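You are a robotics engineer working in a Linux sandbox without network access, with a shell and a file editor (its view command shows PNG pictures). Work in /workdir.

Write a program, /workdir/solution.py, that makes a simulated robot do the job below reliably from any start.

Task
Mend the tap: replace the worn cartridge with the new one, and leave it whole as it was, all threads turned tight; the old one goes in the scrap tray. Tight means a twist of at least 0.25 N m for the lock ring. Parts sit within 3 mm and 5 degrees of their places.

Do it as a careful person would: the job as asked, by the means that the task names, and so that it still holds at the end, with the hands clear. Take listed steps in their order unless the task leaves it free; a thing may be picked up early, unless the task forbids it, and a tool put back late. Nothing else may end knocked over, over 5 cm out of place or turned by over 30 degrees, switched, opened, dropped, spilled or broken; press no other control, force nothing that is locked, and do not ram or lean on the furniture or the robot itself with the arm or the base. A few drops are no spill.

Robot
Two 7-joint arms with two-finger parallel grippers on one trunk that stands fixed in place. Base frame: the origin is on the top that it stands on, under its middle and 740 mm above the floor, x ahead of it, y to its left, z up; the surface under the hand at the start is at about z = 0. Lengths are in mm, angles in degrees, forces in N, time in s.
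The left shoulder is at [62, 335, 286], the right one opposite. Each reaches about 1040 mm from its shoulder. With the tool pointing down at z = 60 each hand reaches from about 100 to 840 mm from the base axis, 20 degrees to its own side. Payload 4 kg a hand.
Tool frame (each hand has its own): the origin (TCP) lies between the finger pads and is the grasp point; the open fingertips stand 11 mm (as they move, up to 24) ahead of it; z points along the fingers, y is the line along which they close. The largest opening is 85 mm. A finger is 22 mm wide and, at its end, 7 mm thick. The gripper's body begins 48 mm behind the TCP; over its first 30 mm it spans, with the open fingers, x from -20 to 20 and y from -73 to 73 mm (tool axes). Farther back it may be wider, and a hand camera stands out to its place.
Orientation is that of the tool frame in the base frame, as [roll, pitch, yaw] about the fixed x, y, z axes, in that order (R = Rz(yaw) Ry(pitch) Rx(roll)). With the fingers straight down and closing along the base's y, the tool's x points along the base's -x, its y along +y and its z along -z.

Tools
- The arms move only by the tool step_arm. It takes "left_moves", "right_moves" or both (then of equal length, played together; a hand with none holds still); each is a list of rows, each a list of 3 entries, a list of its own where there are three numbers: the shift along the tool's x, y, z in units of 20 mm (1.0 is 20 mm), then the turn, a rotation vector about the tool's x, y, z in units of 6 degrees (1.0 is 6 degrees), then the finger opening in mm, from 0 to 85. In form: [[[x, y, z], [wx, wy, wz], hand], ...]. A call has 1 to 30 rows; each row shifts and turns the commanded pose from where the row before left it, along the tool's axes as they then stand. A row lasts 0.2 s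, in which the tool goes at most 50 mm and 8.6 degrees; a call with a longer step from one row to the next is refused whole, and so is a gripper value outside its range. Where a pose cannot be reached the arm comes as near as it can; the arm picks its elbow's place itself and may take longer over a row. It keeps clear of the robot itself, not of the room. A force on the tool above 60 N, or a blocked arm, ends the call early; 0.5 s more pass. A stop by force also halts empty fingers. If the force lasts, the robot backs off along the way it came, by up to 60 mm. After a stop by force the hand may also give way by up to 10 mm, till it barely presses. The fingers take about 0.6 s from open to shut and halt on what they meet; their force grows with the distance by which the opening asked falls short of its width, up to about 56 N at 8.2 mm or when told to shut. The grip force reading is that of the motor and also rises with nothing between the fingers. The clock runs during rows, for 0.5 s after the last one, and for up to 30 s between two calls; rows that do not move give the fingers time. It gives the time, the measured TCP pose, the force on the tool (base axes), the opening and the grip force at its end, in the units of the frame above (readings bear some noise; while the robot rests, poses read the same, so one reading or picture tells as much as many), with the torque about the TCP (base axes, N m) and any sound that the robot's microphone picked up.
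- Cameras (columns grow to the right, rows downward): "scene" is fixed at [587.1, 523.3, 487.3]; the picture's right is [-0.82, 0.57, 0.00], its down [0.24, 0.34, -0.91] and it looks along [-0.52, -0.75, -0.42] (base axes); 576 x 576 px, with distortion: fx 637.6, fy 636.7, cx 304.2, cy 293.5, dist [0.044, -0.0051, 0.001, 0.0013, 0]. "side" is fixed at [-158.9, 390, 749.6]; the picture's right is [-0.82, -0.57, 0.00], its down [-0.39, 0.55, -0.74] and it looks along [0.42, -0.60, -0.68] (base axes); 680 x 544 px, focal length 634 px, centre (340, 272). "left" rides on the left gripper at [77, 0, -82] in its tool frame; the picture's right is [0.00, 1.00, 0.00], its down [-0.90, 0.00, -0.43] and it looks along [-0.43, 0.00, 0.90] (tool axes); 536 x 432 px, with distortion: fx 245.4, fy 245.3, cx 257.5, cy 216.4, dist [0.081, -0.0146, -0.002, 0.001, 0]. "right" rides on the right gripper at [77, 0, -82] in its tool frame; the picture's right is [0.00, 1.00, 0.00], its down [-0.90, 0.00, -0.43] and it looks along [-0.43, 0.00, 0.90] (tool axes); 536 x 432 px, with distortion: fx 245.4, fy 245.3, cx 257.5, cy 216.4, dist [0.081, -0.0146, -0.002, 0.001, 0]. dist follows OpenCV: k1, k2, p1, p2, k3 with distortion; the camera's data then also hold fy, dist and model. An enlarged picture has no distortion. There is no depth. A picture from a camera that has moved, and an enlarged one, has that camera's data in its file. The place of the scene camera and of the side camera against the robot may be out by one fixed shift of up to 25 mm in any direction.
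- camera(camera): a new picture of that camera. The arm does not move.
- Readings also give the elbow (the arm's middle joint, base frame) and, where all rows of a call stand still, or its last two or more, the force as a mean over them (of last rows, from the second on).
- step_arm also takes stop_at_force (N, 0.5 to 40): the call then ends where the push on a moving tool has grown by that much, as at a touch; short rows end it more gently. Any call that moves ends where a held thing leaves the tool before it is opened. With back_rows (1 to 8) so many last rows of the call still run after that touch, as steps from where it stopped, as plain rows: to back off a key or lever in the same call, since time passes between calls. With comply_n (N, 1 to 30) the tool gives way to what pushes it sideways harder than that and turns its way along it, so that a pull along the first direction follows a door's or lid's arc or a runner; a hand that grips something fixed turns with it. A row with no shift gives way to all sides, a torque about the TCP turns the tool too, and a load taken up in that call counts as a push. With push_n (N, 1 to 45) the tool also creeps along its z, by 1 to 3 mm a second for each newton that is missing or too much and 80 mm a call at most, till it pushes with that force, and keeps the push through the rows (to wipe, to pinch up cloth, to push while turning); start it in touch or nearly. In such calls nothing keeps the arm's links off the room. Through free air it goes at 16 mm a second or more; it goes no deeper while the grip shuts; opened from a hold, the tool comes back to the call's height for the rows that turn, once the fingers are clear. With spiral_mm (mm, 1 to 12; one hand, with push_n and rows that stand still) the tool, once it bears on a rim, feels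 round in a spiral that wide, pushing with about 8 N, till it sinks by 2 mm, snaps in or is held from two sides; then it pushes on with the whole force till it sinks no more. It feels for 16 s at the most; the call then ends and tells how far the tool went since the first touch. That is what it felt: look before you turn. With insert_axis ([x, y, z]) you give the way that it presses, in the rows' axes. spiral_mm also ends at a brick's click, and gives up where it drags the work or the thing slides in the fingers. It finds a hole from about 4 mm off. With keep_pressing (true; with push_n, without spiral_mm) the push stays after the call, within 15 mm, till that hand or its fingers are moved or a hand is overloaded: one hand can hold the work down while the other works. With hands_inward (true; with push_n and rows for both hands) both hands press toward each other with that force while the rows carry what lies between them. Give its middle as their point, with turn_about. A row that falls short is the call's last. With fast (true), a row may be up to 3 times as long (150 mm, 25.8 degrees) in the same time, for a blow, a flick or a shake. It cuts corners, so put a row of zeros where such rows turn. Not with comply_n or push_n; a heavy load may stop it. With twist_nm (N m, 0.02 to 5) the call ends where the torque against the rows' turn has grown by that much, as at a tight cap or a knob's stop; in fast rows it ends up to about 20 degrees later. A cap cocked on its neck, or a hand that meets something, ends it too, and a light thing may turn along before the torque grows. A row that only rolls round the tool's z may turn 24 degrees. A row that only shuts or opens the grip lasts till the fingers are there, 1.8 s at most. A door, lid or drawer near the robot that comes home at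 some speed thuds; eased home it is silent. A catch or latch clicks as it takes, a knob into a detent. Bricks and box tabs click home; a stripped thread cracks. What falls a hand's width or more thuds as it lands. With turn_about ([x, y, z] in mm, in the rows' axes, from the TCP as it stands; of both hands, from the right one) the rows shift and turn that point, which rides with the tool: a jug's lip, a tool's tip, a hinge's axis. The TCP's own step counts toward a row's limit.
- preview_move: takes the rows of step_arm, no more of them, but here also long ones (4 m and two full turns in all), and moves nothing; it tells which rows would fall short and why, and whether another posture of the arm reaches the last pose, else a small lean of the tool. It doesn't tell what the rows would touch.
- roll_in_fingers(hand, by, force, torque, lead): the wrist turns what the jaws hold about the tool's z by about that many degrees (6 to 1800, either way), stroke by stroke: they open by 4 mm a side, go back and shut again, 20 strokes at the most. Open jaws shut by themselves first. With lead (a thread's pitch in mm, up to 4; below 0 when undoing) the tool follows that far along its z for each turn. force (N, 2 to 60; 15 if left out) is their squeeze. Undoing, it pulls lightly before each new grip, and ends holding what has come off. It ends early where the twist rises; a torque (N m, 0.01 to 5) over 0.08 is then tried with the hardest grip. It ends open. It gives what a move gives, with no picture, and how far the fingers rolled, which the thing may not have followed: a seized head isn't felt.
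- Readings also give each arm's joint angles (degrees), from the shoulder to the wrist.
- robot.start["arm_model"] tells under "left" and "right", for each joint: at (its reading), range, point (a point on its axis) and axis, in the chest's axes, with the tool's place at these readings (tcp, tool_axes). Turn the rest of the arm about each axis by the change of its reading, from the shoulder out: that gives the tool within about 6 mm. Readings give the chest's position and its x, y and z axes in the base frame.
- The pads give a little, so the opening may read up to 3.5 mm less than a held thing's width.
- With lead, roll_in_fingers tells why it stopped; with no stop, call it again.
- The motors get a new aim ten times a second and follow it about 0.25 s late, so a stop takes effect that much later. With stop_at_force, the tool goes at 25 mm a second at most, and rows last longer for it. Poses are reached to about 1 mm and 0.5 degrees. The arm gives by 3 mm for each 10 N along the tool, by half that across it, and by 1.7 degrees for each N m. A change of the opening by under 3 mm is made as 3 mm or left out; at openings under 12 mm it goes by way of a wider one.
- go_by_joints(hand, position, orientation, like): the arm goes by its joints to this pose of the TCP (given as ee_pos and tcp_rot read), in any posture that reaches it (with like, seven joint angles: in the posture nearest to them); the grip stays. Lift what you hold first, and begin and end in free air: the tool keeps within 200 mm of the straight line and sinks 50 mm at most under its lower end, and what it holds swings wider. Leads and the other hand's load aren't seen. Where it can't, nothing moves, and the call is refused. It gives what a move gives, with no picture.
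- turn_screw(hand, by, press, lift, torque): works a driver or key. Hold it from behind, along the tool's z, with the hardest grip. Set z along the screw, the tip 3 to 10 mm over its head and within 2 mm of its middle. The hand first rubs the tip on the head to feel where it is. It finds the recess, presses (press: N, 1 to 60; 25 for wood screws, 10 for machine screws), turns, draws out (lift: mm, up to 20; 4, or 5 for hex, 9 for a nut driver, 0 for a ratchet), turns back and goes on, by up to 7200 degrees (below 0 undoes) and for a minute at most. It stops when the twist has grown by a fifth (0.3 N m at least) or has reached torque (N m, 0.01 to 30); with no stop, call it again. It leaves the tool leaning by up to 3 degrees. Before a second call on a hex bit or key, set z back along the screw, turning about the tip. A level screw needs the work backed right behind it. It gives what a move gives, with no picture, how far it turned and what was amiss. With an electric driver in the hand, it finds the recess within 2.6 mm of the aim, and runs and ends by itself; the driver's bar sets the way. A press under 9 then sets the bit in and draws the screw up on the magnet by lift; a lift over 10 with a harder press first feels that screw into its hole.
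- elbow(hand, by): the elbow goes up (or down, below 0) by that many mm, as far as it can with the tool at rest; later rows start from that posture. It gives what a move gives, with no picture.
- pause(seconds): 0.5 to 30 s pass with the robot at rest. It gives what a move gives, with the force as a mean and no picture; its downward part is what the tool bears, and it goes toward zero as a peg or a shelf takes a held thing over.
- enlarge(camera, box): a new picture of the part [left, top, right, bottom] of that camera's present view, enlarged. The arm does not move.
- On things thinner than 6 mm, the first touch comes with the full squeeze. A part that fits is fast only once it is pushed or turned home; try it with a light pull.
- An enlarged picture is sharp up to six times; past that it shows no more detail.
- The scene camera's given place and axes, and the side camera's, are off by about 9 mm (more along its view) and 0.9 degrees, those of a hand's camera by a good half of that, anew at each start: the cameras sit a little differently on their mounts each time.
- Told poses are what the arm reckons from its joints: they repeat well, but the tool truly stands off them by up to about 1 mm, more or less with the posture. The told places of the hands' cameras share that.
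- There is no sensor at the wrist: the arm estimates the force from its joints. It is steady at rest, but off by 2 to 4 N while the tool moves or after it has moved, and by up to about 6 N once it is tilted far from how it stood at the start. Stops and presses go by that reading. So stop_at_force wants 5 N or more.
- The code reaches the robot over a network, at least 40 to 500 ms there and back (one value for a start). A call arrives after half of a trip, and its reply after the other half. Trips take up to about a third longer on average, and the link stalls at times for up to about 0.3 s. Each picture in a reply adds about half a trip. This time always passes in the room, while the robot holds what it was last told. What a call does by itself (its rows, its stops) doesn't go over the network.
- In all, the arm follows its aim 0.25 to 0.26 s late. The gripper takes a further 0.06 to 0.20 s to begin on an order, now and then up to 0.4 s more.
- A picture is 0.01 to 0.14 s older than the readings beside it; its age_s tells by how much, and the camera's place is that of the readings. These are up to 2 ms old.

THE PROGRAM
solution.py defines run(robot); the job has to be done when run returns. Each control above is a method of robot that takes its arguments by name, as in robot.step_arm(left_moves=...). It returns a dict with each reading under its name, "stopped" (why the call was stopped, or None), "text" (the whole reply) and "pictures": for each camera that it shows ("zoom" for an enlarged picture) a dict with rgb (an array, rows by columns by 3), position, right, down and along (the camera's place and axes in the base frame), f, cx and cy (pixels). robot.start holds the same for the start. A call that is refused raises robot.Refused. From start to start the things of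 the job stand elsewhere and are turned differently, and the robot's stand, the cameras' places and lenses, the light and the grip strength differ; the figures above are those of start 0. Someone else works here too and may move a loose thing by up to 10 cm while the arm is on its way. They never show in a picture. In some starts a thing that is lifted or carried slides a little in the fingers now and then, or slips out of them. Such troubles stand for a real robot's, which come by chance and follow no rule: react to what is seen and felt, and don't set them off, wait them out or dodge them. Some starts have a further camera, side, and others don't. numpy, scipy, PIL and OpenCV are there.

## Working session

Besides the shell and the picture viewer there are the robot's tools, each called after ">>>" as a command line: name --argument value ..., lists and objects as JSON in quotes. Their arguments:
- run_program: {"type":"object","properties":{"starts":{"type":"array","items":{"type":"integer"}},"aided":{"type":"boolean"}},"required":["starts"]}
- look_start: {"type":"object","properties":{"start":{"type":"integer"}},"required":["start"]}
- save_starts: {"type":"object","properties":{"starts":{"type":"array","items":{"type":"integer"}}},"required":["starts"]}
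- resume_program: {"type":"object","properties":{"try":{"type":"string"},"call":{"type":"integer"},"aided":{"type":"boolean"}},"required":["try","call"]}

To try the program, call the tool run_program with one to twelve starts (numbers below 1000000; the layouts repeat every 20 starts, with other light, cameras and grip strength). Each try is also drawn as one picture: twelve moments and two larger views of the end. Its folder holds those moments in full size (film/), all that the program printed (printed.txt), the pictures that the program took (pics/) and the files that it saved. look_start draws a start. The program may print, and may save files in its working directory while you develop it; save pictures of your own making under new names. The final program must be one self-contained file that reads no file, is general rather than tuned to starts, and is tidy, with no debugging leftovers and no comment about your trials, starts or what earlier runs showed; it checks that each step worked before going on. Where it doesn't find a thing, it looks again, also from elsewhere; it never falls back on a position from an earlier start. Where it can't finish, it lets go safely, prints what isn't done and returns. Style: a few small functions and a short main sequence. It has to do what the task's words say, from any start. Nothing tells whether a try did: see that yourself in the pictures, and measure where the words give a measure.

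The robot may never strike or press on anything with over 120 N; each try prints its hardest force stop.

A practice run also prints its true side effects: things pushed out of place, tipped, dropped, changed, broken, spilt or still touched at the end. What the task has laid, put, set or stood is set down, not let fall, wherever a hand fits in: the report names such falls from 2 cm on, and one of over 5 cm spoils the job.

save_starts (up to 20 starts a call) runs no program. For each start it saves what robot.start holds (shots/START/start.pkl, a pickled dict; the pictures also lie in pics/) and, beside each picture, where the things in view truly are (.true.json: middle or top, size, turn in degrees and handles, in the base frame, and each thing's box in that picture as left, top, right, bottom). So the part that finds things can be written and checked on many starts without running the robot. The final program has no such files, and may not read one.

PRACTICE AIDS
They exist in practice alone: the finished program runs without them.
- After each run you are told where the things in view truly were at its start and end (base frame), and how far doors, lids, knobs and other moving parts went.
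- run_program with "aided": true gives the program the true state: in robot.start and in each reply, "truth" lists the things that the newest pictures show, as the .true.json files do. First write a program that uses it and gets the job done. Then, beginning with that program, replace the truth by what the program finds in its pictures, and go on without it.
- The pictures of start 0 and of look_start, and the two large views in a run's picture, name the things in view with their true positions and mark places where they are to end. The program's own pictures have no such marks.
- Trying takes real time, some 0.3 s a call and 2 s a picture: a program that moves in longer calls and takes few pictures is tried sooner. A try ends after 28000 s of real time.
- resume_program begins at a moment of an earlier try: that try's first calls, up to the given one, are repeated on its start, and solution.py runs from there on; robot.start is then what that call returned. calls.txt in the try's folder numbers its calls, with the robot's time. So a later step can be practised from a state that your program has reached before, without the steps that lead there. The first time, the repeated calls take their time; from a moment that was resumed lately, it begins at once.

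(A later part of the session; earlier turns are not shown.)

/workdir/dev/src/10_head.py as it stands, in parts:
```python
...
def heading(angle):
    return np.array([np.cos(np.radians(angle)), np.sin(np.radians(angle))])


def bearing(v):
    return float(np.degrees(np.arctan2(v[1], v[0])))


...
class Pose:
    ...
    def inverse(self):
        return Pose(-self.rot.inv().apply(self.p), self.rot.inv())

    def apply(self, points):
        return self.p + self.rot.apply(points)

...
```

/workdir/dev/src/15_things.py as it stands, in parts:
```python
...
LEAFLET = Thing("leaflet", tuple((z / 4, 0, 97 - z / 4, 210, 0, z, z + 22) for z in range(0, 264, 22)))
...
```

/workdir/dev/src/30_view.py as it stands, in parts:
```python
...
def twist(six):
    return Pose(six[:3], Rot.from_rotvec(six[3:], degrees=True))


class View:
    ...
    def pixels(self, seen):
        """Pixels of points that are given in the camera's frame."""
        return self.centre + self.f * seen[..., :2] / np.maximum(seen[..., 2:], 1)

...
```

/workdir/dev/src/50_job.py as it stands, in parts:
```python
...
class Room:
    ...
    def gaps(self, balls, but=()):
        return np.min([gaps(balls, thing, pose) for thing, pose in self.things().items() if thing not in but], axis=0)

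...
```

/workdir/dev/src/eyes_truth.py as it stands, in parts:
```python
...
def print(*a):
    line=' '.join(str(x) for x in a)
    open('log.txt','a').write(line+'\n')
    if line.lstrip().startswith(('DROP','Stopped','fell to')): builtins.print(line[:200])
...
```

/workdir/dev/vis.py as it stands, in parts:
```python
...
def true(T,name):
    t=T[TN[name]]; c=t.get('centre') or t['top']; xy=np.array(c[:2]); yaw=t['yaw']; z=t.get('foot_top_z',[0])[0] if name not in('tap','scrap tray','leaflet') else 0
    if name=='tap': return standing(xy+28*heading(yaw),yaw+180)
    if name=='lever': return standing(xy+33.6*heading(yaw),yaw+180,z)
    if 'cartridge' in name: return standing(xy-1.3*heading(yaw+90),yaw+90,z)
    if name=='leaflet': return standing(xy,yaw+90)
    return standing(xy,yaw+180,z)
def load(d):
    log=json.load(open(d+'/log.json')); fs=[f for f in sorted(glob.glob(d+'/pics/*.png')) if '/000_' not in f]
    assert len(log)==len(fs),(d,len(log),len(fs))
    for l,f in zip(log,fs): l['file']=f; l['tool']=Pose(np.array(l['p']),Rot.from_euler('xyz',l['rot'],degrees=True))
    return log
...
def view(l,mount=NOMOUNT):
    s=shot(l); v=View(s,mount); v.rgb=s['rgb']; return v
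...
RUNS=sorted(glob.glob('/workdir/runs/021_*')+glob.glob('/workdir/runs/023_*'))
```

View /workdir/v/t.png

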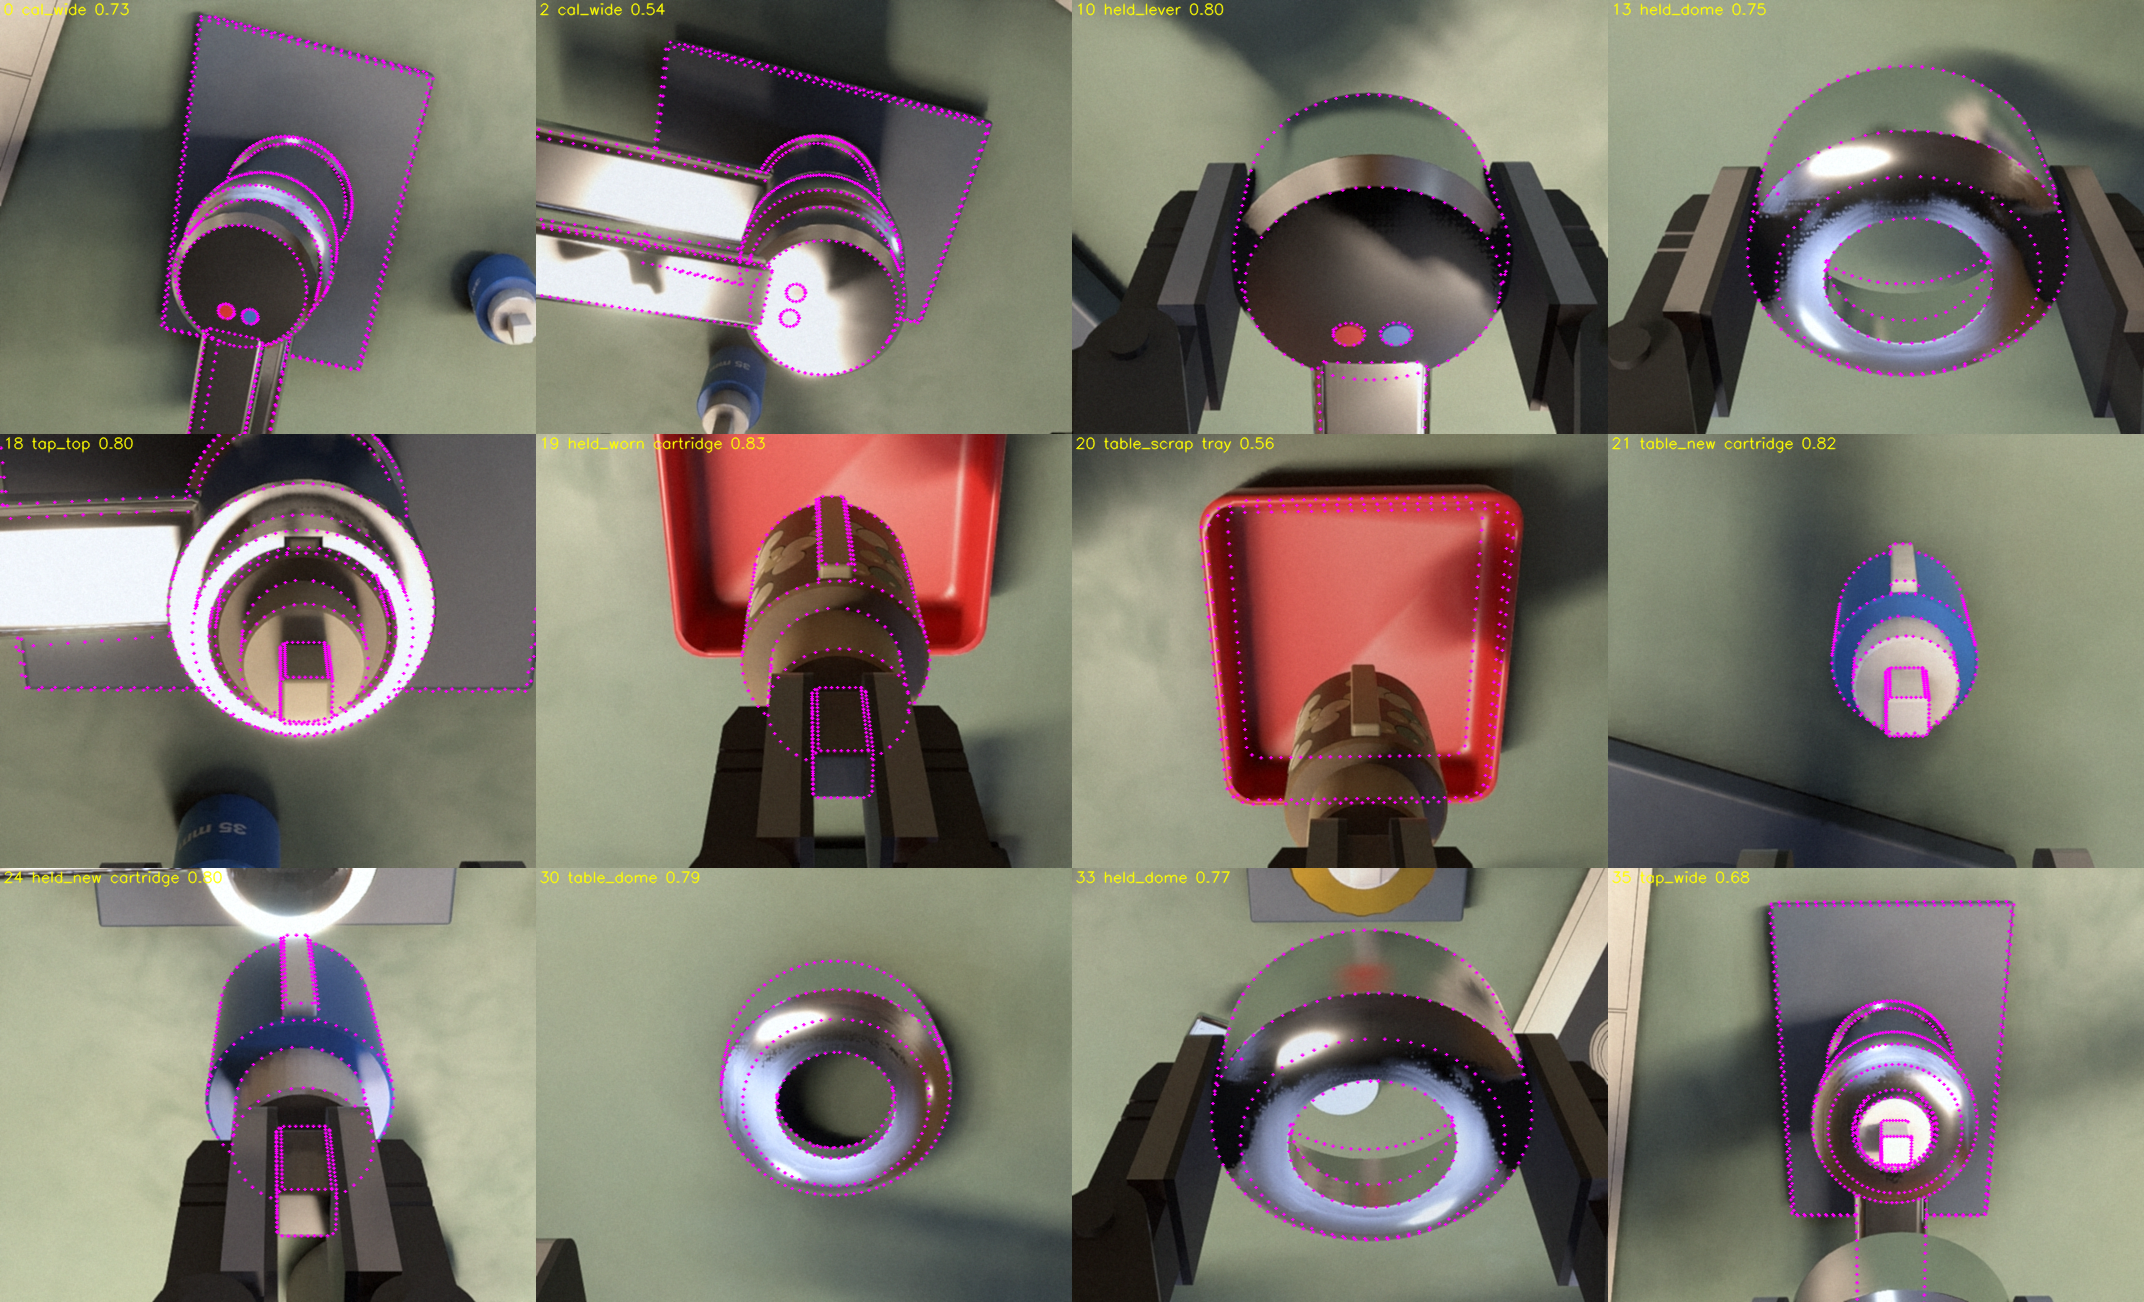

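```bash
cd /workdir; cat > v/c1.py <<'EOF'
import sys; sys.path.insert(0,'/workdir/dev')
from vis import *
import matplotlib; matplotlib.use('Agg')
EOF
python3 v/c1.py 2>&1 | tail -1
cat > v/c1.py <<'EOF'
import sys; sys.path.insert(0,'/workdir/dev')
from vis import *
M=pickle.load(open('v/mounts.pkl','rb')); rng=np.random.default_rng(0); D={}
def samp(v,P):
    u=v.pixels(v.camera.inverse().apply(P)); h,w=v.contrast.shape; ok=(u[:,0]>20)&(u[:,0]<w-20)&(u[:,1]>20)&(u[:,1]<(h*.58 if w==536 and h==432 else h-20)); u=u[ok].astype(int)
    L=v.light[u[:,1],u[:,0]]; return np.c_[L[:,0]-L[:,1],L[:,2]-L[:,1],L[:,1]]
for d in RUNS:
    log=load(d); m=twist(M[d][:6]); T=log[3]['truth']; tap=true(T,'tap'); lf=true(T,'leaflet'); tr=true(T,'scrap tray'); nc=true(T,'new cartridge')
    V=[view(l,m) for l in log[:3]]
    P=np.c_[rng.uniform([120,-520],[400,-250],(400,2)),np.zeros(400)]; P=P[(gaps(np.c_[P,0*P[:,0]],LEAFLET,lf)>30)&(np.linalg.norm(P-nc.p,axis=1)>80)]
    tb=np.vstack([samp(V[0],P)]); ref=np.median(tb,0); D.setdefault('ref',[]).append(ref[None]); D.setdefault('table',[]).append(tb-ref)
    for v in V[1:]:
        D.setdefault('tray',[]).append(samp(v,tr.apply(np.c_[rng.uniform(-35,35,(30,2)),np.full(30,4)]))-ref)
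        D.setdefault('plate',[]).append(samp(v,tap.apply(np.c_[rng.uniform([-68,-48],[-55,48],(30,2)),np.full(30,18)]))-ref)
        z=rng.uniform(10,250,60); D.setdefault('paper',[]).append(samp(v,lf.apply(np.c_[-97*(1-z/265)*np.sign(np.cos(np.radians(lf.yaw))),rng.uniform(-200,200,60),z]))-ref)
    for l in log:
        if l['tag']=='table_lock ring':
            a=rng.uniform(0,360,30); D.setdefault('brass',[]).append(samp(view(l,m),true(l['truth'],'lock ring').apply(np.c_[19*heading(a).T,np.full(30,15)]))-ref)
        if l['tag']=='table_new cartridge':
            a=rng.uniform(0,360,30); v=view(l,m); c=true(l['truth'],'new cartridge'); D.setdefault('blue',[]).append(samp(v,c.p+np.c_[17*heading(bearing(v.camera.p-c.p)+rng.choice([-1,1],30)*rng.uniform(30,80,30)).T,rng.uniform(15,40,30)])-ref)
        if l['tag']=='held_worn cartridge':
            v=view(l,m); c=true(l['truth'],'worn cartridge'); D.setdefault('worn',[]).append(samp(v,c.p+np.c_[17*heading(bearing(v.camera.p-c.p)+rng.uniform(-80,80,30)).T,rng.uniform(5,40,30)])-ref)
        if l['tag'] in('table_dome','table_lock ring'):
            v=view(l,m); c=true(l['truth'],l['tag'][6:]); D.setdefault('table_near',[]).append(samp(v,c.p+np.c_[(rng.uniform(38,50,40)*heading(rng.uniform(0,360,40))).T,np.zeros(40)])-ref)
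im=np.zeros((700,900,3),np.uint8); col=dict(table=(0,255,0),table_near=(0,140,0),tray=(0,0,255),plate=(200,200,200),paper=(255,0,255),brass=(0,220,255),blue=(255,120,0),worn=(40,90,160))
for k,x in D.items():
    x=np.vstack(x); print(k,len(x),'a',np.percentile(x[:,0],[1,10,50,90,99]),'b',np.percentile(x[:,1],[1,10,50,90,99]),'L',np.percentile(x[:,2],[1,10,50,90,99]))
    if k in col:
        for a,b,_ in x[::max(1,len(x)//1500)]: cv2.circle(im,(int(350+a*400),int(300-b*300)),1,col[k],-1)
cv2.imwrite('v/t.png',im)
EOF
python3 v/c1.py
```

```text
ModuleNotFoundError: No module named 'matplotlib'
ref 24 a [-0.12 -0.07 -0.04  0.02  0.04] b [-0.17 -0.13 -0.11 -0.08 -0.03] L [4.84 4.89 5.02 5.13 5.27]
table 8947 a [-0.08 -0.05  0.    0.03  0.06] b [-0.07 -0.04  0.    0.11  0.16] L [-0.67 -0.39  0.    0.23  0.34]
tray 1342 a [0.49 0.68 1.09 1.18 1.2 ] b [-0.04 -0.02  0.02  0.04  0.06] L [-1.09 -0.91 -0.65 -0.19  0.06]
plate 1320 a [-0.02  0.01  0.04  0.08  0.14] b [0.01 0.08 0.14 0.18 0.27] L [-0.53 -0.35 -0.14  0.06  0.56]
paper 1272 a [0.03 0.08 0.12 0.13 0.15] b [-0.03 -0.01  0.03  0.09  0.14] L [-0.84 -0.44  0.13  0.44  0.57]
worn 660 a [0.15 0.2  0.35 0.54 0.77] b [-0.23 -0.19 -0.14 -0.06  0.01] L [-1.14 -0.91 -0.56  0.05  0.3 ]
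blue 720 a [-0.38 -0.31 -0.18 -0.04  0.04] b [-0.01  0.09  0.34  0.5   0.61] L [-0.91 -0.66 -0.25  0.11  0.25]
brass 1230 a [0.08 0.14 0.29 0.36 0.44] b [-0.89 -0.83 -0.62 -0.51 -0.18] L [-0.9  -0.59 -0.01  0.45  0.57]
table_near 2373 a [-0.08 -0.04 -0.    0.02  0.04] b [-0.08 -0.05 -0.01  0.1   0.16] L [-0.7  -0.4  -0.02  0.2   0.29]
```

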